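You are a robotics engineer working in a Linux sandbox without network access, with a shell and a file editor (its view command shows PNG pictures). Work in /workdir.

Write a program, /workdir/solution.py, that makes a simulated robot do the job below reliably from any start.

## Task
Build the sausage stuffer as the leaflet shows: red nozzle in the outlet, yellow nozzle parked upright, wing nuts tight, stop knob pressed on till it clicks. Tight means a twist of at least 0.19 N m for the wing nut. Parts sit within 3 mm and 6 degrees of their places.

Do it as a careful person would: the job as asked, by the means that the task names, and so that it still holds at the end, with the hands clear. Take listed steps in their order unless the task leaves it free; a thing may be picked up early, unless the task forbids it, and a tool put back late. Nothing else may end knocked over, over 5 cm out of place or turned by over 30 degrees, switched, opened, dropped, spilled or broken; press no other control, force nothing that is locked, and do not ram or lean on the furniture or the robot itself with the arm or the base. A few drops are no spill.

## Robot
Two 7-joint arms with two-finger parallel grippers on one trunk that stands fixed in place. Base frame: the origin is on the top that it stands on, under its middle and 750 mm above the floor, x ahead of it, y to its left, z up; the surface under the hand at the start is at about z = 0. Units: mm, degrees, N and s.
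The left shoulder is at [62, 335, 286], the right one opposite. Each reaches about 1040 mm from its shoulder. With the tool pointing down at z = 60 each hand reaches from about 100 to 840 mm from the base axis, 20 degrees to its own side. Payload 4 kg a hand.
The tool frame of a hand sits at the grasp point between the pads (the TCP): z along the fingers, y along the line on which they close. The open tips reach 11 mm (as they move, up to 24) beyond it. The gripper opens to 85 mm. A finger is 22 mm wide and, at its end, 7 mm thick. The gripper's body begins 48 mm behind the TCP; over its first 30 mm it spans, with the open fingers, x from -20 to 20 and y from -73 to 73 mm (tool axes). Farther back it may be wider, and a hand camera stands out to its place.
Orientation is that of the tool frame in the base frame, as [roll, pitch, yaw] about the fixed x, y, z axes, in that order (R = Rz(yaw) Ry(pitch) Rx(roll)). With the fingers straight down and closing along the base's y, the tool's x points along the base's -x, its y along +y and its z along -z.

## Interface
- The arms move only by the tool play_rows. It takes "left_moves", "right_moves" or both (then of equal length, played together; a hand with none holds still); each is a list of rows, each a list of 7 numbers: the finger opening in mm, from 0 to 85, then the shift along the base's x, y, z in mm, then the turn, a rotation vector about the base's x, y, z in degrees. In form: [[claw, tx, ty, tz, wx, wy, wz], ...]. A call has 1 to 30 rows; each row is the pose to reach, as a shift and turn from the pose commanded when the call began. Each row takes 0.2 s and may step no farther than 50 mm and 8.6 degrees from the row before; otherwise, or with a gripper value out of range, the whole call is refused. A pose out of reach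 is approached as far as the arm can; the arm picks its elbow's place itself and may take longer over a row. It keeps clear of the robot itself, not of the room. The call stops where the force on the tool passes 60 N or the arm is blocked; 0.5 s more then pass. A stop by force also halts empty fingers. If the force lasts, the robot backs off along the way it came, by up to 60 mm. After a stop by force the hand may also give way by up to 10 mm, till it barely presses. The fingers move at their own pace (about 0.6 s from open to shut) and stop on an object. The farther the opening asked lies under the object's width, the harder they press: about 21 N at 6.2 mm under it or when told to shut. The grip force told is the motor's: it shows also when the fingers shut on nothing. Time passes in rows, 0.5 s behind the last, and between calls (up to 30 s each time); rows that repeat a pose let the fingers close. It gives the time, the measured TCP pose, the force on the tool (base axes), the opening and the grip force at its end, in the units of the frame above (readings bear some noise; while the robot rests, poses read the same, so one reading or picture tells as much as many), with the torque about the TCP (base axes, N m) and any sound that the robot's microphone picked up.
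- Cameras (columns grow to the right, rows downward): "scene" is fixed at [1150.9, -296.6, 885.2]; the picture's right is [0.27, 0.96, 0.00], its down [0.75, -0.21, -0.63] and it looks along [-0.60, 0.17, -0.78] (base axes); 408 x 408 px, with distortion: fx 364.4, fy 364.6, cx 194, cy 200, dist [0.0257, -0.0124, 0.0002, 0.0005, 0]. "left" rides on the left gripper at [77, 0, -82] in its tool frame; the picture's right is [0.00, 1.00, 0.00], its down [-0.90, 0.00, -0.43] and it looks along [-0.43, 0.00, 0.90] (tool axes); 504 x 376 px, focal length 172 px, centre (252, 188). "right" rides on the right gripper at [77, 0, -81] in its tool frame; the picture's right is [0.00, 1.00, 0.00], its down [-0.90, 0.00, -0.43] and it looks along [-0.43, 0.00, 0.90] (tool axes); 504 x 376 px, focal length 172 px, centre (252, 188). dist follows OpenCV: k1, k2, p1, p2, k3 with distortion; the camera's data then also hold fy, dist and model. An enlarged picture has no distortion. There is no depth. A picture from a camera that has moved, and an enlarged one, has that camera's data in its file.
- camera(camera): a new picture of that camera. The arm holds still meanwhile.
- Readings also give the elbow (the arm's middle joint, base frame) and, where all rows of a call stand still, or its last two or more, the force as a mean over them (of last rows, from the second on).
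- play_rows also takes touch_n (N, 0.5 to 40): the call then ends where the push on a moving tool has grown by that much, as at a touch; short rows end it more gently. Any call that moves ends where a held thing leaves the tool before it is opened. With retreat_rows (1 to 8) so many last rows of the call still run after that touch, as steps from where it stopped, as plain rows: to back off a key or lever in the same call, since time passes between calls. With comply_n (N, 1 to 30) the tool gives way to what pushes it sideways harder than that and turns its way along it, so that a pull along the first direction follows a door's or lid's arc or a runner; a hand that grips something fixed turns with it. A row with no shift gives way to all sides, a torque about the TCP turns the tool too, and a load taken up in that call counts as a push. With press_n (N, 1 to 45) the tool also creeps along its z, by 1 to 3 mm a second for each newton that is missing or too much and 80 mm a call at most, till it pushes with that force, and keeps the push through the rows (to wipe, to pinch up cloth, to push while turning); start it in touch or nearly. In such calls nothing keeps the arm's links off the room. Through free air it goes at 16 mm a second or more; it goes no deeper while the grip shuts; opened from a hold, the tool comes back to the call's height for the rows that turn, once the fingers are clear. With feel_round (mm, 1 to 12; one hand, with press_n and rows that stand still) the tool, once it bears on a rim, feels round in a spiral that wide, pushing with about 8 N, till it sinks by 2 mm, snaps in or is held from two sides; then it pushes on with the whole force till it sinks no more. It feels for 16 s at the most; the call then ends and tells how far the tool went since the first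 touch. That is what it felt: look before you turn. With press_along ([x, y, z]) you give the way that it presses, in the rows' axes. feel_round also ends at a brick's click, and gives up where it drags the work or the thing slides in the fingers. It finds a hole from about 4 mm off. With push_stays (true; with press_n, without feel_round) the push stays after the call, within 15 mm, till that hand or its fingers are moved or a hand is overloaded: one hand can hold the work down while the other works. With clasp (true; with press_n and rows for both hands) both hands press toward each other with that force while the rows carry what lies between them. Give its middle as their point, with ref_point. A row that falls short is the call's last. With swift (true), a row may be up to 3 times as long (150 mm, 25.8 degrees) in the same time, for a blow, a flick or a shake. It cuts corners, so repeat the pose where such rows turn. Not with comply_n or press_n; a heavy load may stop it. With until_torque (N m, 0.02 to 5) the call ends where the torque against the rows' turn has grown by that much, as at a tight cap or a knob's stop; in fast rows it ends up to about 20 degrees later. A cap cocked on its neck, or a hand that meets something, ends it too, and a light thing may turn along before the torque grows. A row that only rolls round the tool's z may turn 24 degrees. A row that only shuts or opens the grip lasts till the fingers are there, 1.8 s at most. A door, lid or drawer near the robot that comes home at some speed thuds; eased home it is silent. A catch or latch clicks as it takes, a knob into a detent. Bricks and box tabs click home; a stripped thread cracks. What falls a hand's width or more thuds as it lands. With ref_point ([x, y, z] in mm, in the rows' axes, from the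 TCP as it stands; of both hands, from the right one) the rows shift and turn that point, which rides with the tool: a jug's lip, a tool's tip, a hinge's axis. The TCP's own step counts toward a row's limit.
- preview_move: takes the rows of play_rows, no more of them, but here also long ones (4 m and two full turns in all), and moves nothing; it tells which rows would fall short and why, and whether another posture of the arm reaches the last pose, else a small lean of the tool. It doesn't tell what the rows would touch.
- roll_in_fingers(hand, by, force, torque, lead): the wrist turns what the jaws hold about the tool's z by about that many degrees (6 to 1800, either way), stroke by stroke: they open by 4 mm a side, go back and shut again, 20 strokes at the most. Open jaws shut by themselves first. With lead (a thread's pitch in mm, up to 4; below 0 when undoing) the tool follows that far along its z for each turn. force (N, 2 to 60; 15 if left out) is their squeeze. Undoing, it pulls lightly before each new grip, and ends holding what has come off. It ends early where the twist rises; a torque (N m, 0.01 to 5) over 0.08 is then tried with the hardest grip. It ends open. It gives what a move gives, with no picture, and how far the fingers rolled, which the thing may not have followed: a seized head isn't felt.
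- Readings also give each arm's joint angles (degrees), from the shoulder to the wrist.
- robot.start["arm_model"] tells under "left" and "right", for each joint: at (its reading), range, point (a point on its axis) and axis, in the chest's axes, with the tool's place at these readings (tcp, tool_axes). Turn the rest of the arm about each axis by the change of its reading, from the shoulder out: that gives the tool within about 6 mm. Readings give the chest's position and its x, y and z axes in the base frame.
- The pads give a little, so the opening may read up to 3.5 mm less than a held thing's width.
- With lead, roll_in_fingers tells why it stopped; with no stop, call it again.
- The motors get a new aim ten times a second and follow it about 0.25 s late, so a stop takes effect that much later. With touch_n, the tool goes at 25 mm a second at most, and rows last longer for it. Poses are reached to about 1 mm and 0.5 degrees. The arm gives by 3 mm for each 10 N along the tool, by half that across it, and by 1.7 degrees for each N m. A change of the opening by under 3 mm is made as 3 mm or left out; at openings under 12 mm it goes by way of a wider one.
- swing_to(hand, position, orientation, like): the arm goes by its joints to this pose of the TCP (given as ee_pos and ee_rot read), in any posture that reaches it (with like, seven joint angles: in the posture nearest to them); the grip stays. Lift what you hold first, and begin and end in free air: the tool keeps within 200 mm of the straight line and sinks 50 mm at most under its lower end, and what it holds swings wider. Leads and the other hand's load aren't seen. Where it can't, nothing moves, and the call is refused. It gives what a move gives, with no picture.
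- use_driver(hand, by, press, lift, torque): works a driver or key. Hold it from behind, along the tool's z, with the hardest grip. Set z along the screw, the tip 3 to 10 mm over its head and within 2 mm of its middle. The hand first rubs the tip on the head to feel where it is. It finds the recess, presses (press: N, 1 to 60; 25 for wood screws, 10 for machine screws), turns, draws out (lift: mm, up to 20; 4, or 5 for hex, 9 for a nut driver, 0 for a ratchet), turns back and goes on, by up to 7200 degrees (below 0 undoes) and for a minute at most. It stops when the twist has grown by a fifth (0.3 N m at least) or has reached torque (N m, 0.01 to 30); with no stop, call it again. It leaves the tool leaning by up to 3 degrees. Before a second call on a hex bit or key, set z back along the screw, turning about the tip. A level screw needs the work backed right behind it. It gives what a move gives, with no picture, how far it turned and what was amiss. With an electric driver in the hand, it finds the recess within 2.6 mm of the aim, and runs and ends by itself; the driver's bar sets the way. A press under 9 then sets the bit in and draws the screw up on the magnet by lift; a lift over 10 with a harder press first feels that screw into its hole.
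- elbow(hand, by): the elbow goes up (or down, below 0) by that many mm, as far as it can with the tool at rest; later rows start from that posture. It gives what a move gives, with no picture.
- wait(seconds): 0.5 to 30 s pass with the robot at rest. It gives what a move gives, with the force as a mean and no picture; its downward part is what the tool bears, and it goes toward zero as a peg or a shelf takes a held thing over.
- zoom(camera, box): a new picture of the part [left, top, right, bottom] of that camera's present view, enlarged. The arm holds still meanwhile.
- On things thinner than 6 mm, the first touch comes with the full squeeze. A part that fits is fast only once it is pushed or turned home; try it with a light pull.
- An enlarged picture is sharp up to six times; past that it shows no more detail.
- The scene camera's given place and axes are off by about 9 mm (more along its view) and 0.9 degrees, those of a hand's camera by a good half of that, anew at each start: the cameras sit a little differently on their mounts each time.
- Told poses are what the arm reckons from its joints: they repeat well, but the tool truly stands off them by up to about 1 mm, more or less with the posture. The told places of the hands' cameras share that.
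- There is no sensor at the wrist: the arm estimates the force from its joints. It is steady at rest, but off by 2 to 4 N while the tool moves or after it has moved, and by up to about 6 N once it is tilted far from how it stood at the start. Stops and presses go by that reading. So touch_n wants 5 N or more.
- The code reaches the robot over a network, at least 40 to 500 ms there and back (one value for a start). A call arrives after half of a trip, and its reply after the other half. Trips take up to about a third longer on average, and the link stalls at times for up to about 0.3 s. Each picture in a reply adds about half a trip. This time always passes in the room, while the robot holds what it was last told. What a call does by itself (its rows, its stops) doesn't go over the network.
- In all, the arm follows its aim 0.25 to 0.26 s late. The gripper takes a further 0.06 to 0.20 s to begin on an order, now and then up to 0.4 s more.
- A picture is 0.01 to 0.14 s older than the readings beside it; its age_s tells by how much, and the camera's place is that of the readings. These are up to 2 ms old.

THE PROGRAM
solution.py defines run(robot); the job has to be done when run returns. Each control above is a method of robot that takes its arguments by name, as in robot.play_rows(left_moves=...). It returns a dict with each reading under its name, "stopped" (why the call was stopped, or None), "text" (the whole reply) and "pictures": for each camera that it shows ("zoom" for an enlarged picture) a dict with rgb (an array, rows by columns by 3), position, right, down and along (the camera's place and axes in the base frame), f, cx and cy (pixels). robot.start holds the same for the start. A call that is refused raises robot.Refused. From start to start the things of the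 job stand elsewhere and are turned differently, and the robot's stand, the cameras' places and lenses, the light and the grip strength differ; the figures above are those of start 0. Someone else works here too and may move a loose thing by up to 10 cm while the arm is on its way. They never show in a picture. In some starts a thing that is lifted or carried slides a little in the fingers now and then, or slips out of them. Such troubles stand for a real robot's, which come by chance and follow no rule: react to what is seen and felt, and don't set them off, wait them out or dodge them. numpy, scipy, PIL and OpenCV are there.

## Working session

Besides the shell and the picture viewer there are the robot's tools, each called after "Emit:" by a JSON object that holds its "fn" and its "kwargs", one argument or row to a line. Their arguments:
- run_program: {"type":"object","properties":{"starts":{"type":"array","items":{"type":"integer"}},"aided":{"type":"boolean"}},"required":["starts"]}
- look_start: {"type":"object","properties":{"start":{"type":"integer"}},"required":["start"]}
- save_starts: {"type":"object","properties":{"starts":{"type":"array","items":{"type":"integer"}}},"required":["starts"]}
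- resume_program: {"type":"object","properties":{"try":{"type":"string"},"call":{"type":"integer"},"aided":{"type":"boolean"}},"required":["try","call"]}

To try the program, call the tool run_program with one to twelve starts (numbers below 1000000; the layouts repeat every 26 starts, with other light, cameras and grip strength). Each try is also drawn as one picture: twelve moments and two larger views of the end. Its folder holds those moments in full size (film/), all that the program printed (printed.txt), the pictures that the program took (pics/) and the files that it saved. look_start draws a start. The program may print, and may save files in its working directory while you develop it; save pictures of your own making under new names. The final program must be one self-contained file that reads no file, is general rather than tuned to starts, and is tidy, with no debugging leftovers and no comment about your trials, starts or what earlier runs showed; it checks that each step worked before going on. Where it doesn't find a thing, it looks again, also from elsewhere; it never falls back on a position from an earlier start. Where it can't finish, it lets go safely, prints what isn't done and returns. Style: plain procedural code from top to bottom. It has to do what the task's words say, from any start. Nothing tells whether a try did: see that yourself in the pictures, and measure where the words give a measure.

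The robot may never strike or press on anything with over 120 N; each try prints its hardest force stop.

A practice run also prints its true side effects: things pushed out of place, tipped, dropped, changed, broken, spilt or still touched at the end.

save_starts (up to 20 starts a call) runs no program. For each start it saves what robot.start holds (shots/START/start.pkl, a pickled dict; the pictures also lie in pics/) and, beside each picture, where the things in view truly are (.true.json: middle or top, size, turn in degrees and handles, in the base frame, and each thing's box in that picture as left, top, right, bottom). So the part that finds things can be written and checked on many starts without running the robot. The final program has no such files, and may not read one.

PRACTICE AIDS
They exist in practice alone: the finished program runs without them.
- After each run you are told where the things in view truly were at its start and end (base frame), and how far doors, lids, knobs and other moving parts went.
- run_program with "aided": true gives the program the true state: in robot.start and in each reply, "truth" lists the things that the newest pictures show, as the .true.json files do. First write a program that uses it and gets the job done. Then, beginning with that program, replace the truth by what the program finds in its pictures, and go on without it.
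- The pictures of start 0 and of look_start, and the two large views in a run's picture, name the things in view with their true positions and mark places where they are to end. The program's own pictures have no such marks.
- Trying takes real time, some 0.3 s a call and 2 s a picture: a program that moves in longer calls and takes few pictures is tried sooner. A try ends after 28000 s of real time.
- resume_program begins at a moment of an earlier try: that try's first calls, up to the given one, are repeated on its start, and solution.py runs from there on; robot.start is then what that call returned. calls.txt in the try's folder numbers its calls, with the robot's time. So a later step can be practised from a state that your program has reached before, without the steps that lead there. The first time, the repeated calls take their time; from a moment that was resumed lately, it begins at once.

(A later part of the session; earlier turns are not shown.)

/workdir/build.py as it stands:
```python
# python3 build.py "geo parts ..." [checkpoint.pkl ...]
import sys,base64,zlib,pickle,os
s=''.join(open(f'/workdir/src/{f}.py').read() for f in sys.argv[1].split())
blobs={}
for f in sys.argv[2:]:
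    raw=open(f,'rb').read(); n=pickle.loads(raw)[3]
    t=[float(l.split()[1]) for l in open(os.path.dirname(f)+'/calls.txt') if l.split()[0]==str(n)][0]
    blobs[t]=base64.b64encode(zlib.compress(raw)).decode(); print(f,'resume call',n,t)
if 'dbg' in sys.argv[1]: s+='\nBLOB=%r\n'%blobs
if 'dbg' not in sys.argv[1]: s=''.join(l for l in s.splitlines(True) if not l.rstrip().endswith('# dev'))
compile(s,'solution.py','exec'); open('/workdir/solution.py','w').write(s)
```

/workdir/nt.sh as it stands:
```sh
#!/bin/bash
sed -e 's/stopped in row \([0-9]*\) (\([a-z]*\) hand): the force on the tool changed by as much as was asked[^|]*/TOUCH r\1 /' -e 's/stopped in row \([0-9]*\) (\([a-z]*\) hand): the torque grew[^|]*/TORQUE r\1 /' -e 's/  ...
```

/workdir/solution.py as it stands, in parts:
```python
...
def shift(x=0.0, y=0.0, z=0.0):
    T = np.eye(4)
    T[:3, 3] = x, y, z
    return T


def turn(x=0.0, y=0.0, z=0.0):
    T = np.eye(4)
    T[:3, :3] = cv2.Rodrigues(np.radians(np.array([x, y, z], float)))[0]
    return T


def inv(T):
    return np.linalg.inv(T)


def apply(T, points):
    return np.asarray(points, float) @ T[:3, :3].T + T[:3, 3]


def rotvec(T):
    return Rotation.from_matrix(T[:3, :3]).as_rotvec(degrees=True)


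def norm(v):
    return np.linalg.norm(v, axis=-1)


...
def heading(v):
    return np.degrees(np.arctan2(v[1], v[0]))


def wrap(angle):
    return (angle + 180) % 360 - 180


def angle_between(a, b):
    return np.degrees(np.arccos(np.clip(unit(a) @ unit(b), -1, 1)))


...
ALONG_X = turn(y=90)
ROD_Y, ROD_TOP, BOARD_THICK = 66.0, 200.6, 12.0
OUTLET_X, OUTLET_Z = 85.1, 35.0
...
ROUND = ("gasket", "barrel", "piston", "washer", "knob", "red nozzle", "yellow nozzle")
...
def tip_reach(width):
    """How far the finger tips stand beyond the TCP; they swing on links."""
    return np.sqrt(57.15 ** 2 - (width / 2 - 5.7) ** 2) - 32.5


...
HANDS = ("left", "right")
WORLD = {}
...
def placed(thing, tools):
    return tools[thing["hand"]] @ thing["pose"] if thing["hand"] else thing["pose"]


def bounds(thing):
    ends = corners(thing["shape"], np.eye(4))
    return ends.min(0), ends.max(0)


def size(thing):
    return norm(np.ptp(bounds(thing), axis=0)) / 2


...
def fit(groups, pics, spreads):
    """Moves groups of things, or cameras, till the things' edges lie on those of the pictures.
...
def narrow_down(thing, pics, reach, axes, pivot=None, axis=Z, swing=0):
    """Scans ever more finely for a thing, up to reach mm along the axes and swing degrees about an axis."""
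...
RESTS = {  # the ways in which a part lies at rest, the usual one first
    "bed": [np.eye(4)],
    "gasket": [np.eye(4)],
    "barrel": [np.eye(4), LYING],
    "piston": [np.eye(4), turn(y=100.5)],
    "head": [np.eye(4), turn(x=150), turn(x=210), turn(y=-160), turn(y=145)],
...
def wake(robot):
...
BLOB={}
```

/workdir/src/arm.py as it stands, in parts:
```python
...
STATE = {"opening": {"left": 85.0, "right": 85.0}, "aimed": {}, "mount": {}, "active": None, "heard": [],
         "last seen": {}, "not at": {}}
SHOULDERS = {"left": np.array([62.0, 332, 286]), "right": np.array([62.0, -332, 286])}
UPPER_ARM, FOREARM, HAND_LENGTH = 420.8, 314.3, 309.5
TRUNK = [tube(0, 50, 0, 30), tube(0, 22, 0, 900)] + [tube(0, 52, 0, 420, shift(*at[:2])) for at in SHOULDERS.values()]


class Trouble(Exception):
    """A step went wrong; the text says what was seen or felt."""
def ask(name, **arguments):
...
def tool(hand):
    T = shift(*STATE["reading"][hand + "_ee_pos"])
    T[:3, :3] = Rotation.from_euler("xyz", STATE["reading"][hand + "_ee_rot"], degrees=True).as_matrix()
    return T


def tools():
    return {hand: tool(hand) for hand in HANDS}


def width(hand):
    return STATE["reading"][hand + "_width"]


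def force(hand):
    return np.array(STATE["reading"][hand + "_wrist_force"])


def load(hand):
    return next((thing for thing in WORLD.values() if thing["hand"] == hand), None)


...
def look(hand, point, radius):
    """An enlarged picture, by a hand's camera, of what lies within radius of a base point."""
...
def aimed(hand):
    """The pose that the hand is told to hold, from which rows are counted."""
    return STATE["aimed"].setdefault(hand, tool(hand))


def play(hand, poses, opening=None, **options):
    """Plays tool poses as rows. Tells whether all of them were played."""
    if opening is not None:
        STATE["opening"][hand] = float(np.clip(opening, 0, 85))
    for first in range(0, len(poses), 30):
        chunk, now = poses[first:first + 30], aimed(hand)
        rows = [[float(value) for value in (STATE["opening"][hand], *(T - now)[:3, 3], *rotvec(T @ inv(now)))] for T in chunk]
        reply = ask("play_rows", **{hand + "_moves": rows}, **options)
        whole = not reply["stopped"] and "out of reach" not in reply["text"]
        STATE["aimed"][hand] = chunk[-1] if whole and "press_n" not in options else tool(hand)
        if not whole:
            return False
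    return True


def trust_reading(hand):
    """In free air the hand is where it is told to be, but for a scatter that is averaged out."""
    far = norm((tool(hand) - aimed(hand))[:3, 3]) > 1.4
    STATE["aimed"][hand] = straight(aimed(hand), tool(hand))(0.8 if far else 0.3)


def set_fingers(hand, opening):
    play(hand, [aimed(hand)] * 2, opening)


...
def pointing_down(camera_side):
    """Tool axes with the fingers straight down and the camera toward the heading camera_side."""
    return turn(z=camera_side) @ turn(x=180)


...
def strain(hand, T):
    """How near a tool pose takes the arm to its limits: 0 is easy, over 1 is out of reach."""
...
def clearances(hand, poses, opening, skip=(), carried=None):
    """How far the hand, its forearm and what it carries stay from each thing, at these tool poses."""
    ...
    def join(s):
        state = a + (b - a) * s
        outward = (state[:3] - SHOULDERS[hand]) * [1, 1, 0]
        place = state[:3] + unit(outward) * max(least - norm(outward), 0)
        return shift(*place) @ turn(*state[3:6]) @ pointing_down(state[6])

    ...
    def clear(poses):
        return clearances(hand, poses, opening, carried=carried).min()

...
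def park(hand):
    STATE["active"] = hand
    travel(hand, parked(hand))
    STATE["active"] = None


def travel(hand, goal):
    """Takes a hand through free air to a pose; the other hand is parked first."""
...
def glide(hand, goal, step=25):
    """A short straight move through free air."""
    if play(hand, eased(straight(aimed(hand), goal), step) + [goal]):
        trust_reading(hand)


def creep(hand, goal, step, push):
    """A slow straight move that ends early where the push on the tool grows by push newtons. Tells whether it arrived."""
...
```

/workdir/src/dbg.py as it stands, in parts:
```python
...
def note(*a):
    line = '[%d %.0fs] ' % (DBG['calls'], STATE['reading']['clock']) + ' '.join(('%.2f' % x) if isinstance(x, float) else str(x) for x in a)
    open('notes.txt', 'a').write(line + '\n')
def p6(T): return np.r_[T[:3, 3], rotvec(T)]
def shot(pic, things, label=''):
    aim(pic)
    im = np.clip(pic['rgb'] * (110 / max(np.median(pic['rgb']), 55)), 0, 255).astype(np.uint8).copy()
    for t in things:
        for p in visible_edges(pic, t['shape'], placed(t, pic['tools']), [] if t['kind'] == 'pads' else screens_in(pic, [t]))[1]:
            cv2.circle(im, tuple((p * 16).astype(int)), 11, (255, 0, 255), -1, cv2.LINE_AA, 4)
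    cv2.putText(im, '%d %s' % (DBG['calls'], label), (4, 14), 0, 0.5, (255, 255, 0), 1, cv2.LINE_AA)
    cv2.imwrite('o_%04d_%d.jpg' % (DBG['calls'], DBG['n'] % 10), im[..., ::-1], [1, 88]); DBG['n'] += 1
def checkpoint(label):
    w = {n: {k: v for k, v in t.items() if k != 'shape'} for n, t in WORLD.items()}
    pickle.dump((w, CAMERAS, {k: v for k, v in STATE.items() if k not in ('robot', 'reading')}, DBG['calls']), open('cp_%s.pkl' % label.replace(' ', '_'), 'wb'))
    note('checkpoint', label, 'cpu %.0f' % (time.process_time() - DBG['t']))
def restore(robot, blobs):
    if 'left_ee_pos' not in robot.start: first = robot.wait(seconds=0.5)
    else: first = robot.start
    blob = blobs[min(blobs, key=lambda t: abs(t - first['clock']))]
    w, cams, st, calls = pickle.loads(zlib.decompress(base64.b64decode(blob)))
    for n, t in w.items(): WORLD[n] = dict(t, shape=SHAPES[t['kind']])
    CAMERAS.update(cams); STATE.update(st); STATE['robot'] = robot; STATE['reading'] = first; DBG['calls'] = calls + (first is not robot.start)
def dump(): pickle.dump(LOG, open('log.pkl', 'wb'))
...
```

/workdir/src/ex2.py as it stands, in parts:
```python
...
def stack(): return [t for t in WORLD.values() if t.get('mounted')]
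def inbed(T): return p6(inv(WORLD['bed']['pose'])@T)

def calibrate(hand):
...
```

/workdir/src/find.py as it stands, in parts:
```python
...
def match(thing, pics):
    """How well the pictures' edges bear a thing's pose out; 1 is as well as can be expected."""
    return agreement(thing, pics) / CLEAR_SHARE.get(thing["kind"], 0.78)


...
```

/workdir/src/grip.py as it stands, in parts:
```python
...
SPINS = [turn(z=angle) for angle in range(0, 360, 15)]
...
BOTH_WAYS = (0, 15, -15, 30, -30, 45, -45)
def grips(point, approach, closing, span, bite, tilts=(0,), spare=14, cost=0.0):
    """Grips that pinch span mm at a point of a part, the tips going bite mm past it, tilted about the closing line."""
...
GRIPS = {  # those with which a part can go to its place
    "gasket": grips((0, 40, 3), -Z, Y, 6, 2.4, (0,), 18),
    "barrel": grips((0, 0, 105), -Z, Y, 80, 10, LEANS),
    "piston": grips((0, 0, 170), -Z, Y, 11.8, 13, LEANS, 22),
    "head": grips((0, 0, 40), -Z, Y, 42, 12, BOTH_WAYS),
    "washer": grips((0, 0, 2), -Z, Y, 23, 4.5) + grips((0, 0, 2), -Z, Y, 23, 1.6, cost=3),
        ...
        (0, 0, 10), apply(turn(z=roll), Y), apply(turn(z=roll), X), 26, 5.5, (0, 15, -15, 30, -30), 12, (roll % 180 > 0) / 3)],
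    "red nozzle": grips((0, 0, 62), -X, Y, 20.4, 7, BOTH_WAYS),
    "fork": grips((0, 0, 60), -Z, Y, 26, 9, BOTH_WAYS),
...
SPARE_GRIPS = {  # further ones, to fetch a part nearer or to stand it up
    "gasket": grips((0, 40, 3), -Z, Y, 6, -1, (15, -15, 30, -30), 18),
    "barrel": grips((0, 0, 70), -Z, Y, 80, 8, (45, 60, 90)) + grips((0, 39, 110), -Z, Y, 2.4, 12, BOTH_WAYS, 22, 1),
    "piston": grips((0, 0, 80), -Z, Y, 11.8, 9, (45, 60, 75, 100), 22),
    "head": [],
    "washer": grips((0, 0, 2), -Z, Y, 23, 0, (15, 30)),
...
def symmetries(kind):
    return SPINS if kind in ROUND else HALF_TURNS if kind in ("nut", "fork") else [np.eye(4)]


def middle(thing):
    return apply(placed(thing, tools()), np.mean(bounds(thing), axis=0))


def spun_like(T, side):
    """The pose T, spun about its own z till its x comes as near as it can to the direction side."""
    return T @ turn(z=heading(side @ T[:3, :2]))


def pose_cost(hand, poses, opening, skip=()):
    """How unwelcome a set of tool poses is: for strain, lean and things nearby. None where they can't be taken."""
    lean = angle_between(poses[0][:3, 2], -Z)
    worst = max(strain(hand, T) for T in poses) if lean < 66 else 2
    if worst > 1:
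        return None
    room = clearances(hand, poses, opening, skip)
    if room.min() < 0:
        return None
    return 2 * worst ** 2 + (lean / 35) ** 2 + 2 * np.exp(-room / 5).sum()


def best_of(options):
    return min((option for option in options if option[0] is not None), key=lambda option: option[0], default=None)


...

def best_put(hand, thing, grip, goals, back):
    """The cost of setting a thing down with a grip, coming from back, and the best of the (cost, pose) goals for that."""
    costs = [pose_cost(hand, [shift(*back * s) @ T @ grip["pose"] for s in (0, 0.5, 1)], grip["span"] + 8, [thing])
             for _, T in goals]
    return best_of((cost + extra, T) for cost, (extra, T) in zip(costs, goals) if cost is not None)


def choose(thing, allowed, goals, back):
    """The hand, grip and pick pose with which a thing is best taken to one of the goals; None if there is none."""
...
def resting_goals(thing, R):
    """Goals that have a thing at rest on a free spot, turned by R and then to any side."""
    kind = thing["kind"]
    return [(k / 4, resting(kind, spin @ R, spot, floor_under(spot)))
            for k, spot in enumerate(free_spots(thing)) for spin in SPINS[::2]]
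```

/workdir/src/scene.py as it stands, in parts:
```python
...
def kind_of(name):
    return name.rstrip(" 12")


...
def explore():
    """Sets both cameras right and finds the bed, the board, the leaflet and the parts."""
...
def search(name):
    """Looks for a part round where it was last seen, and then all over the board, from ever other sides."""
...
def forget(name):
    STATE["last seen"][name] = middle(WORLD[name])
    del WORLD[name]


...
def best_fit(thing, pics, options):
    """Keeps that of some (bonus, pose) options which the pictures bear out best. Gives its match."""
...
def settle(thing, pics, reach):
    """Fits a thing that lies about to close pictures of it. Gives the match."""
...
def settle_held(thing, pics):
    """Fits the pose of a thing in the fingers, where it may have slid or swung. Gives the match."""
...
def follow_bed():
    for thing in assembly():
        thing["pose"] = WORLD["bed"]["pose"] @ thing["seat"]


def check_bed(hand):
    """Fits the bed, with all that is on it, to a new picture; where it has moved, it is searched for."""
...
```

```bash
cd /workdir && grep -h "width\|lifted\|push\|check" runs/010_start20/notes.txt runs/011_start20/notes.txt runs/012_start20/notes.txt runs/014_start20/notes.txt | ./nt.sh | cut -c1-200 | head -70
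```

```text
[16 36s] checkpoint cal cpu 3
[23 50s] width 7.20 30.80 [-2.1 0.4 0.1]
[25 53s] lifted 7.20 [-1.9 0.3 -2.2]
[33 67s] push True at [-0.06 -0.45 -1.19] df [-2. 0.1 3.7] w 7.20
[36 71s] check gasket moved [ 0.96 -0.93 0.78] [-0.18 -0.09 -0.01] agr 0.92 bed [-1.34 -0.02 49.78 0.2 0.1 90.26]
[36 71s] checkpoint gasket cpu 4
[43 81s] width 79.50 30.60 [-3.5 1.8 -0.7]
[45 85s] lifted 79.50 [-2.9 0.9 -4.9]
[51 95s] push True at [ 0.56 -0.24 1.2 ] df [1. 0.3 5.7] w 79.50
[54 99s] check barrel moved [-0.07 0.4 0.71] [-0.09 -0.07 -0. ] agr 0.78 bed [ 0.33 -0.23 55.71 0.08 0.09 59.97]
[54 99s] checkpoint barrel cpu 6
[61 110s] width 11.50 30.50 [-0.3 1.9 -0.6]
[63 113s] lifted 11.50 [-1.3 0.2 -5.4]
[70 130s] push True at [ 0.84 -0.94 1.11] df [-0.9 0.1 7.5] w 11.50
[73 134s] check piston moved [-0.47 1.48 -0.15] [-0.12 0.01 -0. ] agr 0.73 bed [ 1.38 -0.71 62.05 0.09 0.08 -0.12]
[73 134s] checkpoint piston cpu 7
[80 145s] width 41.90 30.70 [-0.8 -1. -0.2]
[82 148s] lifted 41.90 [-3.6 -0.2 -7.1]
[88 165s] push True at [ 0.27 -0.14 0.43] df [-0.6 -0.6 4.2] w 41.90
[91 168s] check head moved [-0.41 -0.13 0.61] [-0.06 -0.06 0.06] agr 0.61 bed [ 0.2 0.38 169.61 -0. 0.09 0.14]
[91 168s] checkpoint head cpu 9
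[98 181s] width 4.80 28.00 [-12.4 -6.8 7.3]
[100 184s] lifted 4.00 [-1.5 1.2 -3.5]
[108 199s] push False at [ 0.46 -0.01 11.51] df [-1.6 -2.1 2.9] w 4.00
[111 203s] check washer moved [-0.74 0.78 -0.31] [-0.34 -0.16 -0. ] agr 0.33 bed [ 1.07 65.97 184.7 0.38 0.18 90.04]
[111 203s] checkpoint washer 1 cpu 10
[118 216s] width 22.10 30.70 [-1.7 1.8 0.5]
[120 220s] lifted 22.10 [-2.7 -1.1 -2.6]
[126 232s] push True at [-0.26 -0.15 0.14] df [-0.5 -1. 3.9] w 22.10
[129 235s] check washer moved [0.57 0.28 0.89] [-0.19 -0.14 -0. ] agr 0.74 bed [ -0.2 -66.6 185.89 0.21 0.15 89.79]
[129 235s] checkpoint washer 2 cpu 13
[98 181s] width 22.70 30.50 [-1.7 0.8 0.3]
[100 184s] lifted 22.70 [-1.3 1.4 -4.6]
[108 199s] push True at [-0.53 -0.09 -1.6 ] df [0.4 0.7 2.4] w 22.70
[111 203s] check washer moved [0.65 0.06 0.99] [-0.32 0.08 -0.01] agr 0.73 bed [ -0.42 65.5 185.99 0.36 -0.09 89.85]
[111 203s] checkpoint washer 1 cpu 2
[118 216s] width 22.10 30.90 [-1.3 1.1 1.7]
[120 219s] lifted 22.10 [-2.2 2.5 -1.9]
[126 231s] push True at [-0.35 0.03 -2.2 ] df [0.2 0.2 2. ] w 21.10
[129 234s] check washer moved [-0.53 -0.04 0.76] [-0.18 -0.18 -0. ] agr 0.74 bed [ 0.34 -65.6 185.76 0.2 0.2 89.69]
[129 234s] checkpoint washer 2 cpu 4
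[136 247s] width 17.90 30.80 [-1.1 2.4 -1.7]
[138 250s] lifted 17.90 [-1.6 1.9 -4. ]
[144 263s] push False at [-0.23 0.43 -3.22] df [ 0.9 1.4 -0.6] w 17.90
[162 298s] checkpoint nut 1 cpu 6
[187 380s] checkpoint near cpu 1
[136 247s] width 22.10 30.60 [-3.3 0.6 -1.1]
[138 251s] lifted 22.10 [-1.1 -0.3 -2.8]
[144 262s] push False at [22.91 -0.47 1.37] df [-1. -1. -0.1] w 22.10
[145 266s] push False at [ 3.09 -0.07 0.48] df [-1.4 3.9 3. ] w 22.10
[146 267s] push True at [ 1.66 -0.3 0.46] df [-1.9 1.9 2.1] w 22.10
[149 271s] check red nozzle moved [-0.34 0.03 0.02] [-1.71 -1.73 0.44] agr 0.87 bed [ 60.36 0.22 35.02 -121.65 15.81 -116.48]
[150 271s] checkpoint red cpu 3
[157 282s] width 25.90 30.70 [-0.1 3.1 -0.8]
[159 285s] lifted 25.90 [-0.5 3.4 -2. ]
[165 301s] push False at [0.56 0.26 3.1 ] df [ 0.5 -1.7 3.1] w 25.90
[168 304s] check fork moved [-2.21 2.6 -0.72] [-0.57 -0.31 3.9 ] agr 0.50 bed [95.8 -0.28 10.27 0.2 0.62 3.99]
[168 304s] checkpoint fork cpu 5
[175 318s] width 12.80 30.70 [-1. 0.8 0.4]
[177 321s] lifted 12.80 [-2.2 -0.4 -1.9]
[183 334s] push False at [0.62 0.23 6.84] df [0.6 0.5 3.5] w 12.80
[186 338s] check yellow nozzle moved [-1.1 0.68 3.89] [-0.35 -0.41 0. ] agr 0.87 bed [ 73.77 -59.9 14.88 -0.84 -0.07 -179.85]
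[186 338s] checkpoint yellow nozzle cpu 8
```

```bash
cd /workdir && python3 - <<'E'
import re
p='src/arm.py'; s=open(p).read()
old=s[s.index('def play(hand'):s.index('def trust_reading')]
new='''def play(hand, poses, opening=None, **options):
    """Plays tool poses as rows, with one finger opening or one for each. Tells whether all of them were played."""
    openings = np.broadcast_to(STATE["opening"][hand] if opening is None else np.clip(opening, 0, 85), len(poses))
    for first in range(0, len(poses), 30):
        chunk, now = poses[first:first + 30], aimed(hand)
        rows = [[float(value) for value in (claw, *(T - now)[:3, 3], *rotvec(T @ inv(now)))]
                for claw, T in zip(openings[first:], chunk)]
        reply = ask("play_rows", **{hand + "_moves": rows}, **options)
        whole = not reply["stopped"] and "out of reach" not in reply["text"]
        STATE["opening"][hand] = rows[-1][0]
        STATE["aimed"][hand] = chunk[-1] if whole and "press_n" not in options else tool(hand)
        if load(hand) and (width(hand) < EMPTY or "left the" in (reply["stopped"] or "")):
            raise Trouble("it slipped out of the fingers")
        if not whole:
            return False
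    return True


'''
s=s.replace(old,new)
s=s.replace('''UPPER_ARM, FOREARM, HAND_LENGTH = 420.8, 314.3, 309.5
''','''UPPER_ARM, FOREARM, HAND_LENGTH = 420.8, 314.3, 309.5
EMPTY = 1.0  # fingers that shut to less than this hold nothing
''')
s=s.replace('''"last seen": {}, "not at": {}}''','''"last seen": {}, "missed at": [], "not at": {}}''')
open(p,'w').write(s)

p='src/grip.py'; s=open(p).read()
s=s.replace('grips((0, 40, 3), -Z, Y, 6, 2.4, (0,), 18)','grips((0, 40, 3), -Z, Y, 7, 2.4, (0,), 17)').replace('grips((0, 40, 3), -Z, Y, 6, -1,','grips((0, 40, 3), -Z, Y, 7, -1,')
s=s.replace('grips((0, 0, 62), -X, Y, 20.4, 7, BOTH_WAYS)','grips((0, 0, 62), -X, Y, 21.6, 7, BOTH_WAYS)')
s=s.replace('''def pose_cost(hand, poses, opening, skip=()):''','''def pose_cost(hand, poses, opening, skip=(), slack=0.0):''').replace("if room.min() < 0:","if room.min() < -slack:")
s=s.replace('''def best_put(hand, thing, grip, goals, back):''','''def best_put(hand, thing, grip, goals, back, slack=0.0):''').replace('''grip["span"] + 8, [thing])
''','''grip["span"] + 8, [thing], slack)
''')
open(p,'w').write(s)

p='src/dbg.py'; s=open(p).read()
s=s.replace("def shot(","def inbed(T): return p6(inv(WORLD['bed']['pose'])@T)\ndef shot(")
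s=s[:s.index("KIND={")]
s+='''_mount = mount
def mount(name):
    if not WORLD.get(name, {}).get('done'): checkpoint(name)
    _mount(name)
_print = print
def print(*a):
    note('PRINT', *a); _print('%.0f' % STATE['reading']['clock'], *a)
_run = run
def run(robot):
    try:
        if BLOB:
            restore(robot, BLOB); globals().update(wake=lambda robot: None, explore=lambda: None)
        _run(robot)
    except Exception: note(traceback.format_exc()); _print(traceback.format_exc()[-600:])
    note('end cpu %.0f' % (time.process_time() - DBG['t'])); _print('end %.0f' % STATE['reading']['clock']); dump()
'''
open(p,'w').write(s)
E
cat > src/job.py <<'E'


# ---------------------------------------------------------------- the steps of the leaflet

def step(seat, way, stop, beyond, *stations):
    """How a part goes to its seat, all in the bed's frame.

    It comes from the direction way, and the hand brings it to stop mm from the seat, pushing beyond mm further.
    Each station on the way is (mm from the seat, the thing that it is lined up with, the point looked at, a radius)."""
    return dict(seat=seat, way=way, stop=stop, beyond=beyond, stations=stations)


def rod_steps(kind, height, stop, beyond):
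    return {f"{kind} {k}": step(shift(0, y, height), Z, stop, beyond, (ROD_TOP + 5 - height, "bed", (0, y, 204), 30))
            for k, y in ((1, ROD_Y), (2, -ROD_Y))}


STEPS = {
    "gasket": step(shift(z=49), Z, 14.5, 0, (22.5, "bed", (0, 0, 62), 55)),
    "barrel": step(shift(z=55), Z, 0, 2, (15, "bed", (0, 0, 100), 85)),
    "piston": step(shift(z=62.2), Z, 0, 2, (121, "barrel", (0, 0, 215), 75)),
    "head": step(shift(z=169.2), Z, 0, 2, (84, "piston", (0, 0, 240), 85), (31, "bed", (0, 0, 200), 90)),
    **rod_steps("washer", 185.2, 4.5, 0),
    **rod_steps("nut", 189.7, 7.5, 2),
    "knob": step(shift(z=235), Z, 1.3, 2, (17, "piston", (0, 0, 250), 35)),
    "crank": step(shift(-54, 0, 203.2) @ turn(y=-90) @ turn(z=180), -X, 0, 2, (38, "head", (-90, 0, 195), 60)),
    "red nozzle": step(shift(OUTLET_X - 25.2, 0, OUTLET_Z) @ ALONG_X, X, 0, 3, (32, "bed", (105, 0, 35), 55)),
    "fork": step(shift(92.8, 0, 11), Z, 0, 4, (45, "bed", (92, 0, 60), 50)),
    "yellow nozzle": step(shift(72.5, -60.2, 14), Z, 0, 2, (20, "bed", (72, -60, 50), 55)),
}
NUTS = ("nut 1", "nut 2")
PITCH = 1.4


def seat_of(name):
    return WORLD["bed"]["pose"] @ STEPS[name]["seat"]


def way_of(name):
    return WORLD["bed"]["pose"][:3, :3] @ STEPS[name]["way"]


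def depth_of(name):
    """How far a part is from its seat along its way."""
    return (placed(WORLD[name], tools()) - seat_of(name))[:3, 3] @ way_of(name)


def approach(name):
    """The (cost, pose) goals at which the hand may let go of a part, and the shift from them to its first station."""
    stop, first = STEPS[name]["stop"], STEPS[name]["stations"][0][0]
    spins = [(0, spin) for spin in (SPINS if name in NUTS else symmetries(kind_of(name)))]
    if name == "crank":
        spins = [(angle / 15, turn(z=side * angle)) for angle in range(20, 100, 10) for side in (-1, 1)]
    return [(cost, shift(*way_of(name) * stop) @ seat_of(name) @ spin) for cost, spin in spins], way_of(name) * (first - stop)


# ---------------------------------------------------------------- taking and setting down

def confirm(name, hand, reach):
    """Corrects the pose of a part that lies about by a close look at it. Gives the correction."""
    thing = WORLD[name]
    before, spot = thing["pose"], middle(thing)
    pics = [look(hand, spot, size(thing) + reach)]
    sure = settle(thing, pics, reach)
    if thing["kind"] in ROUND:
        thing["pose"] = spun_like(thing["pose"], before[:3, 0])
    note('confirm', name, p6(inv(before) @ thing['pose']), sure, inbed(thing['pose'])); shot(pics[0], [thing], 'confirm')  # dev
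    if sure < 0.55:
        thing["pose"] = before
        if any(norm(spot - other) < 12 for other in STATE["missed at"]):
            STATE["not at"].setdefault(thing["kind"], []).append(spot)
        STATE["missed at"].append(spot)
        forget(name)
        raise Trouble("it is not where it was seen")
    return inv(before) @ thing["pose"]


def take(name, plan, out):
    """Picks a part up as planned and draws it out by the shift out. Tells whether it lay as the plan had it."""
    thing, hand, grip = WORLD[name], plan["hand"], plan["grip"]
    thing["pose"] = plan["pick"]
    STATE["opening"][hand] = grip["opening"]
    note('take', name, hand, 'cost', plan['cost'], 'span', grip['span'], 'lean', angle_between((thing['pose'] @ grip['pose'])[:3, 2], -Z))  # dev
    travel(hand, thing["pose"] @ grip["pose"] @ shift(z=-50))
    off = confirm(name, hand, 12)
    if norm(off[:3, 3]) > 8 or norm(rotvec(off)) > 8:
        return False
    glide(hand, thing["pose"] @ grip["pose"] @ shift(z=-33))
    if not creep(hand, thing["pose"] @ grip["pose"], 4, 10) and norm((tool(hand) - thing["pose"] @ grip["pose"])[:3, 3]) > 3.5:
        raise Trouble("the open fingers met something")
    confirm(name, hand, 3)
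    if norm((tool(hand) - thing["pose"] @ grip["pose"])[:3, 3]) > 0.6:
        glide(hand, thing["pose"] @ grip["pose"])
    off = inv(tool(hand)) @ thing["pose"] @ grip["pose"]
    set_fingers(hand, 0)
    note('width', width(hand), 'off', p6(off), 'F', force(hand))  # dev
    if not max(grip["span"] - 3.5, EMPTY) < width(hand) < grip["span"] + 2.5:
        raise Trouble(f"the fingers shut to {width(hand):.0f} mm on it, not to {grip['span']:.0f}")
    thing.update(hand=hand, pose=shift(off[0, 3], 0, off[2, 3]) @ inv(grip["pose"]), misfits=0)
    thing.pop("seat", None)
    glide(hand, shift(*out) @ aimed(hand), 10)
    return True


def check_grip(thing):
    """Looks how a part sits in the fingers. Gives that as a grip."""
    hand, before = thing["hand"], thing["pose"]
    pics = [look(hand, middle(thing), size(thing) + 12)]
    sure = settle_held(thing, pics)
    note('held', thing['kind'], (thing['pose'] - before)[:3, 3], rotvec(thing['pose'] @ inv(before)), sure); shot(pics[0], [thing], 'held')  # dev
    if sure < 0.35:
        thing["pose"] = before
        raise Trouble("it does not show in the fingers as it was taken")
    return grip_on(thing)


def grip_on(thing):
    return dict(pose=inv(thing["pose"]), span=width(thing["hand"]))


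def let_go(thing):
    """Opens the fingers and draws the hand back."""
    hand = thing["hand"]
    thing.update(hand=None, pose=placed(thing, tools()))
    STATE["aimed"][hand] = tool(hand)
    set_fingers(hand, width(hand) + 11)
    glide(hand, aimed(hand) @ shift(z=-45), 16)


def rest_goals(thing, ways):
    return [(cost + 3 * k, shift(z=3) @ T) for k, R in enumerate(ways) for cost, T in resting_goals(thing, R)]


def set_down(name, goals):
    """Sets a held part down on the board."""
    thing = WORLD[name]
    hand = thing["hand"]
    put = best_put(hand, thing, grip_on(thing), goals, 25 * Z, 3)
    if not put:
        raise Trouble("there is no place to set it down")
    travel(hand, shift(z=25) @ put[1] @ inv(thing["pose"]))
    settle_held(thing, [look(hand, middle(thing), size(thing) + 12)])
    glide(hand, shift(z=8) @ put[1] @ inv(thing["pose"]))
    creep(hand, shift(z=-5) @ put[1] @ inv(thing["pose"]), 2, 8)
    note('set down', name, inbed(placed(thing, tools())), inbed(put[1]))  # dev
    let_go(thing)


def pick_up(name):
    """Takes a part so that it can go to its place; where no such grip is free, it is first fetched or stood up."""
    thing = WORLD[name]
    kind = thing["kind"]
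    out = way_of(name) * (STEPS[name]["stations"][0][0] + 10 - depth_of(name)) if "seat" in thing else 30 * Z
    plan = choose(thing, GRIPS[kind], *approach(name))
    if plan:
        take(name, plan, out)
        return
    for R in RESTS[kind][0], shift(*-thing["pose"][:3, 3]) @ thing["pose"]:
        goals = rest_goals(thing, [R])
        plan = choose(thing, GRIPS[kind] + SPARE_GRIPS[kind], goals, 25 * Z)
        if plan:
            if take(name, plan, out):
                set_down(name, goals)
            return
    forget(name)
    raise Trouble("no grip on it is free")


# ---------------------------------------------------------------- putting a part in its place

def line_up(name, goal, station):
    """Holds a part in line with its seat at a station, by pictures that show both. The goal is in the bed's frame."""
    thing, (clear, onto, focus, radius) = WORLD[name], station
    hand, target = thing["hand"], WORLD[onto]
    for looks in range(5):
        bed = WORLD["bed"]["pose"]
        offset = apply(bed, apply(target["seat"], apply(inv(STEPS[onto]["seat"]), focus)) - focus if onto in STEPS else [0, 0, 0]) - bed[:3, 3]
        T = shift(*offset + way_of(name) * (clear - STEPS[name]["stop"])) @ bed @ goal
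        T = (spun_like(T, placed(thing, tools())[:3, 0]) if looks and thing["kind"] in ROUND + ("nut",) else T) @ inv(thing["pose"])
        miss = (placed(thing, tools()) - T @ thing["pose"])[:3, 3]
        note('  miss', miss, norm(rotvec(tool(hand) @ inv(T))))  # dev
        if looks and norm(np.cross(miss, way_of(name))) < 0.25 + 0.1 * looks and norm(rotvec(tool(hand) @ inv(T))) < 0.7:
            return
        glide(hand, T, 12)
        pics = [look(hand, apply(bed, focus), radius)]
        a, b = thing["pose"], target["pose"]  # dev
        sure = settle_held(thing, pics)
        fit([([target], [0.7, 0.7, 0.25, 0.01, 0.01, 0.25 if radius > 80 else 0.03])], pics, (1.0, 0.6, 0.35, 0.2))
        target["seat"] = inv(WORLD["bed"]["pose"]) @ target["pose"]
        follow_bed()
        note('line', name, 'held', (thing['pose'] - a)[:3, 3], rotvec(thing['pose'] @ inv(a)), sure, onto, (target['pose'] - b)[:3, 3], match(target, pics))  # dev
        shot(pics[0], [thing, target], 'line')  # dev


def slide(name, depth, beyond):
    """Moves a held part along its way to a depth; where it bears on a rim before that, it feels for the opening."""
    hand, way = WORLD[name]["hand"], way_of(name)
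    for feeling in (False, True):
        if feeling:
            play(hand, [aimed(hand)] * 2, press_n=8, feel_round=4, press_along=(-way).tolist())
        rest = depth_of(name) - depth
        creep(hand, shift(*-way * (rest + beyond)) @ aimed(hand), 2 if rest < 50 else 3.5, 10)
        note('slide', name, 'short', depth_of(name) - depth, 'F', force(hand), 'w', width(hand))  # dev
        if depth_of(name) - depth < 2.2:
            return
    raise Trouble(f"it stopped {depth_of(name) - depth:.0f} mm short of its place")


def put_on(name):
    """Brings a held part to its place, lets go, and looks whether it is there."""
    thing, stations = WORLD[name], STEPS[name]["stations"]
    hand = thing["hand"]
    thing["misfits"] += 1
    for arrived in (False, True):
        goals, back = approach(name)
        put = best_put(hand, thing, check_grip(thing) if arrived else grip_on(thing), goals, back, 2)
        if not put:
            thing["misfits"] += 2
            raise Trouble("it can't go to its place as it sits in the fingers")
        goal = put[1]
        if name in NUTS:
            goal = spun_like(goal, (pointing_down(heading(goal[:3, 3] - SHOULDERS[hand]) + 90) @ thing["pose"])[:3, 0])
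        if not arrived:
            travel(hand, shift(*back + 22 * way_of(name)) @ goal @ inv(thing["pose"]))
            check_bed(hand)
    goal = inv(WORLD["bed"]["pose"]) @ goal
    try:
        for station, following in zip(stations, stations[1:] + (None,)):
            line_up(name, goal, station)
            slide(name, *((following[0], 0) if following else (STEPS[name]["stop"], STEPS[name]["beyond"])))
    except Trouble:
        if width(hand) > EMPTY:
            glide(hand, shift(*way_of(name) * (stations[0][0] + 10 - depth_of(name))) @ tool(hand), 8)
        raise
    if name in NUTS:
        roll(hand, 180, 22, press_n=4)
        thing.update(hand=None, pose=placed(thing, tools()))
        see_nut(name, hand)
        return
    if name == "knob":
        thing["clicked"] = press_home(hand, -Z, 24)
    let_go(thing)
    inspect(name, hand)


def press_home(hand, way, push):
    """Pushes firmly along a way. Tells whether a click was heard."""
    STATE["heard"].clear()
    creep(hand, shift(*way * push) @ aimed(hand), 1.5, push)
    STATE["aimed"][hand] = tool(hand)
    return any("snap" in sound or "click" in sound for sound in STATE["heard"])


def tamp(name, top, push):
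    """Presses on the top of a part with shut fingers. Tells whether a click was heard."""
    poses = [shift(*top) @ pointing_down(side) @ shift(z=-tip_reach(0) - 4) for side in range(0, 360, 30)]
    options = [(pose_cost(hand, [T], 0), hand, T) for hand in HANDS for T in poses]
    _, hand, T = best_of((cost + (hand != STATE["active"]), hand, T) for cost, hand, T in options if cost is not None) or (0, None, 0)
    if not hand:
        raise Trouble("no hand gets at its top")
    STATE["opening"][hand] = 0
    travel(hand, T @ shift(z=-12))
    glide(hand, T)
    clicked = press_home(hand, -Z, push)
    glide(hand, T @ shift(z=-40))
    set_fingers(hand, 85)
    inspect(name, hand)
    return clicked


# ---------------------------------------------------------------- looking whether a part is in its place

def go_and_view(point, earlier):
    """Takes a camera to where it sees a point of the stuffer from outside, and from elsewhere than earlier pictures."""
    outward = (point - WORLD["bed"]["pose"][:3, 3]) * [1, 1, 0]
    options = []
    for hand, side in product(HANDS, range(0, 360, 30)):
        T = shift(*point) @ pointing_down(side) @ shift(80, 0, -115)
        cost = pose_cost(hand, [T], 85)
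        if cost is not None:
            alike = sum(np.exp(-angle_between(T[:3, 0], (pic["pose"][:3, 3] - point) * [1, 1, 0]) / 40) for pic in earlier)
            options.append((cost + 5 * alike - T[:3, 0] @ outward / 40 + 0.7 * (hand != STATE["active"]), hand, T))
    if not options:
        raise Trouble("no camera gets a view of it")
    _, hand, T = best_of(options)
    STATE["opening"][hand] = 85
    travel(hand, T)
    check_bed(hand)
    return hand


def misplacement(name):
    """How far, in mm and degrees, a part is from its seat."""
    thing = WORLD[name]
    seat = min((seat_of(name) @ spin for spin in symmetries(thing["kind"])), key=lambda T: norm(rotvec(inv(T) @ thing["pose"])))
    if thing["kind"] in ROUND + ("nut",):
        seat = spun_like(seat, thing["pose"][:3, 0])
    return norm(middle(thing) - apply(seat, np.mean(bounds(thing), axis=0))), norm(rotvec(inv(seat) @ thing["pose"]))


def fit_on_way(name, pics):
    """Fits a part that should be at its seat, or on the way there, to pictures. Gives the match."""
    thing, way, seat = WORLD[name], way_of(name), seat_of(name)
    options, last = [], thing["pose"]
    starts = [(0.04, spun_like(seat, last[:3, 0]) if thing["kind"] in ROUND + ("nut",) else seat, 3, 3), (0.0, last, 16, 3)]
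    if name == "crank":
        starts += [(0.0, seat @ turn(z=angle), 10, 20) for angle in (-80, -40, 0, 40, 80)]
    for bonus, thing["pose"], reach, swing in starts:
        if not options or best_fit(thing, pics, options) < 0.9:
            narrow_down(thing, pics, reach, (way,), None, way, swing if name == "crank" else 0)
            fit([([thing], [1.2, 1.2, 1.2, 1.5, 1.5, 1.5])], pics, (1.2, 0.7, 0.4, 0.25))
            options.append((bonus, thing["pose"]))
    return best_fit(thing, pics, options)


def inspect(name, hand):
    """Looks, if need be from several sides, where a part has come to sit, and marks it as done if that is its place."""
    thing, pics = WORLD[name], []
    for looks in range(3):
        point = apply(seat_of(name), np.mean(bounds(thing), axis=0))
        if looks:
            thing["seat"] = inv(WORLD["bed"]["pose"]) @ thing["pose"]
            hand = go_and_view(point, pics)
        pics.append(look(hand, point, size(thing) + 14))
        sure = fit_on_way(name, pics[-1:] if looks < 2 else pics[1:])
        gap, tilt = misplacement(name)
        note('inspect', name, sure, 'gap', gap, 'tilt', tilt, inbed(thing['pose'])); shot(pics[-1], [thing], 'inspect')  # dev
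        thing["done"] = sure > 0.6 and gap < 2.6 and tilt < 5
        if thing["done"] or (looks and sure > 0.85):
            break
    if sure < 0.45:
        forget(name)
        raise Trouble("it does not show where it was put")
    thing["seat"] = inv(WORLD["bed"]["pose"]) @ thing["pose"]
    if not thing["done"]:
        raise Trouble(f"it sits {gap:.1f} mm and {tilt:.0f} degrees off its place")


# ---------------------------------------------------------------- the wing nuts

def roll(hand, angle, step, **options):
    """Turns the tool about its own z. Tells whether it went all the way."""
    count = int(np.ceil(abs(angle) / step))
    return play(hand, [aimed(hand) @ turn(z=angle * k / count) for k in range(1, count + 1)], **options)


def see_nut(name, hand):
    """Looks how high a nut is on its rod and where its wings point."""
    nut = WORLD[name]
    pics = [look(hand, middle(nut), 28)]
    start, options = nut["pose"], []
    for reach, swing in ((3, 40), (9, 90)):
        if not options or best_fit(nut, pics, options) < 0.8:
            nut["pose"] = start
            narrow_down(nut, pics, reach, (Z,), None, Z, swing)
            fit([([nut], [0.6, 0.6, 1, 0.3, 0.3, 3])], pics, (0.8, 0.4, 0.25, 0.15))
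            options.append((0.0, nut["pose"]))
    sure = best_fit(nut, pics, options)
    note('nut', name, inbed(nut['pose']), sure)  # dev
    if sure < 0.8: shot(pics[0], [nut], 'nut')  # dev
    nut["pose"] = shift(*nut["pose"][:3, 3]) @ turn(z=heading(nut["pose"][:3, 0]))
    nut["seat"] = inv(WORLD["bed"]["pose"]) @ nut["pose"]
    if sure < 0.5:
        forget(name)
        raise Trouble("it does not show on its rod")


def nut_grip(name, hand):
    """The tool pose that takes a nut between its wings with the wrist wound back, and the turn that is then at hand."""
    T = WORLD[name]["pose"]
    outward = heading(T[:3, 3] - SHOULDERS[hand])
    wound = (heading(T[:3, 1]) - outward + 20) % 180 - 20
    return shift(*T[:3, 3] + Z * (4 + tip_reach(18))) @ pointing_down(outward + wound), wound + 90


def reach_nut(name):
    """Brings a hand over a nut on its rod, unless it is there. Gives that hand."""
    hand = min(HANDS, key=lambda hand: strain(hand, nut_grip(name, hand)[0]) + (hand != STATE["active"]) * (strain(
        STATE["active"] or hand, nut_grip(name, STATE["active"] or hand)[0]) < 0.9))
    if norm((tool(hand) - nut_grip(name, hand)[0])[:3, 3]) > 8:
        leave_nut()
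        STATE["opening"][hand] = 44
        travel(hand, nut_grip(name, hand)[0] @ shift(z=-35))
        see_nut(name, hand)
    return hand


def leave_nut():
    hand = STATE["active"]
    if hand and STATE["opening"][hand] == 0:
        set_fingers(hand, 44)
        glide(hand, aimed(hand) @ shift(z=-45))


def stroke(name, step):
    """Takes a new grip on a nut and turns it, by step degrees a row. Gives its advance and whether its twist held the hand up."""
    nut, hand = WORLD[name], reach_nut(name)
    grip, angle = nut_grip(name, hand)
    outward = heading(grip[:3, 3] - SHOULDERS[hand])
    above = shift(z=max(grip[2, 3] + 14 - aimed(hand)[2, 3], 0)) @ aimed(hand)
    back = (heading(above[:3, 0]) - outward + 160) % 360 - 160 - (angle - 90)
    rows = [aimed(hand), above] + [above @ turn(z=share * back) for share in np.linspace(0, 1, int(abs(back) / 22) + 2)[1:]]
    rows += [shift(z=14) @ grip, shift(z=5) @ grip, grip, grip, grip]
    if not play(hand, rows, [44] * (len(rows) - 1) + [0]) or not 15 < width(hand) < 20.5:
        raise Trouble(f"the fingers did not get round it; they stand at {width(hand):.0f} mm")
    start, before = tool(hand), heading(nut["pose"][:3, 0])
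    pressed = dict(press_n=4) if depth_of(name) > 6 else {}
    held_up = not roll(hand, min(angle, 30 * step), step, until_torque=0.6, **pressed)
    turned = -heading((tool(hand) @ inv(start))[:3, 0]) % 360
    turned = max(turned - 360 * (turned > 300) - 20 * held_up, 0)
    nut["pose"] = shift(z=-turned / 360 * PITCH) @ nut["pose"] @ turn(z=-turned)
    see_nut(name, hand)
    advance = turned + wrap(2 * (before - turned - heading(nut["pose"][:3, 0]))) / 2
    note('stroke', name, 'turned', turned, 'advance', advance, held_up, 'depth', depth_of(name), 'T', STATE['reading'][hand + '_torque'])  # dev
    return advance, held_up


def run_down(name):
    """Screws a nut down its rod till it is near its washer."""
    depths = [depth_of(name)]
    while depths[-1] > 1.3:
        held_up = stroke(name, 22)[1]
        depths.append(depth_of(name))
        if held_up and depths[-1] < 2.4:
            break
        if len(depths) > 5 and depths[-6] - depths[-1] < 1:
            raise Trouble(f"it turns no further down its rod, {depths[-1]:.1f} mm over its place")
    WORLD[name]["done"] = True


def tighten():
    """Tightens the nuts in turn, till each holds the hand up at once."""
    firm = 0
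    for name in NUTS[::-1] * 8:
        advance, held_up = stroke(name, 6)
        firm = firm + 1 if held_up and advance < 45 and depth_of(name) < 2.4 else 0
        if firm == 2:
            leave_nut()
            return
    raise Trouble("the wing nuts do not get tight")


# ---------------------------------------------------------------- the job

def recover():
    """Takes stock after a mishap, and draws an empty hand back from whatever it is at."""
    ask("wait", seconds=0.5)
    for hand in HANDS:
        STATE["aimed"][hand] = tool(hand)
        thing = load(hand)
        if thing and width(hand) < EMPTY:
            forget(next(name for name in WORLD if WORLD[name] is thing))
        if hand == STATE["active"] and not load(hand):
            if STATE["opening"][hand] == 0:
                set_fingers(hand, width(hand) + 14)
            if clearances(hand, [tool(hand)], width(hand)).min() < 12:
                glide(hand, aimed(hand) @ shift(z=-40), 16)


def keep_at(what, action, tries):
    """Repeats an action till it tells that it is through; after a mishap it goes on from how things then stand."""
    for _ in range(tries):
        try:
            while not action():
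                pass
            return
        except Trouble as trouble:
            print(f"{what}: {trouble}")
            recover()
    raise Trouble(f"gave up on the {what}")


def advance(name):
    """Does what is next for a part. Tells whether it is in its place."""
    thing = WORLD.get(name)
    STATE["moves"] += 1
    if STATE["moves"] > 12:
        STATE["moves"] = 0
        raise Trouble("there is no headway with it")
    if not thing:
        search(name)
    elif thing["hand"] and thing["misfits"] < 3:
        put_on(name)
    elif thing["hand"]:
        set_down(name, rest_goals(thing, RESTS[thing["kind"]][:3]))
    elif name == "knob" and "seat" in thing and not thing.get("clicked") and thing["misfits"] < 4:
        thing["misfits"] += 1
        thing["clicked"] = tamp(name, apply(thing["pose"], 28 * Z), 20 + 3 * thing["misfits"])
    elif thing.get("done"):
        return True
    elif name in NUTS and "seat" in thing:
        run_down(name)
    else:
        pick_up(name)
    return False


def mount(name):
    STATE["moves"] = 0
    keep_at(name, lambda: advance(name), 8)
    if name == NUTS[0]:
        leave_nut()


def clear_hands():
    """Sets down what is still held and parks both hands."""
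    for name in [name for name in WORLD if WORLD[name]["hand"]]:
        set_down(name, rest_goals(WORLD[name], RESTS[kind_of(name)]))
    if STATE["active"]:
        park(STATE["active"])
    return True


def run(robot):
    to_do = list(STEPS)
    to_do.insert(to_do.index("knob"), "tightening")
    try:
        wake(robot)
        keep_at("survey", lambda: explore() or True, 3)
        while to_do:
            if to_do[0] == "tightening":
                if not WORLD.get("knob", {}).get("seat") is not None:  # dev
                    keep_at("tightening", lambda: tighten() or True, 3)
            else:
                mount(to_do[0])
            to_do.pop(0)
    except Trouble as trouble:
        print(f"Stopped: {trouble}. Not done: {', '.join(to_do)}.")
    try:
        keep_at("last move", clear_hands, 3)
    except Trouble as trouble:
        print(f"The hands are not clear: {trouble}.")
E
python3 build.py "geo parts see find arm grip scene job dbg" && python3 -m pyflakes solution.py 2>&1 | head; wc -l solution.py
```

```text
python3.13: No module named pyflakes
2052 solution.py
```

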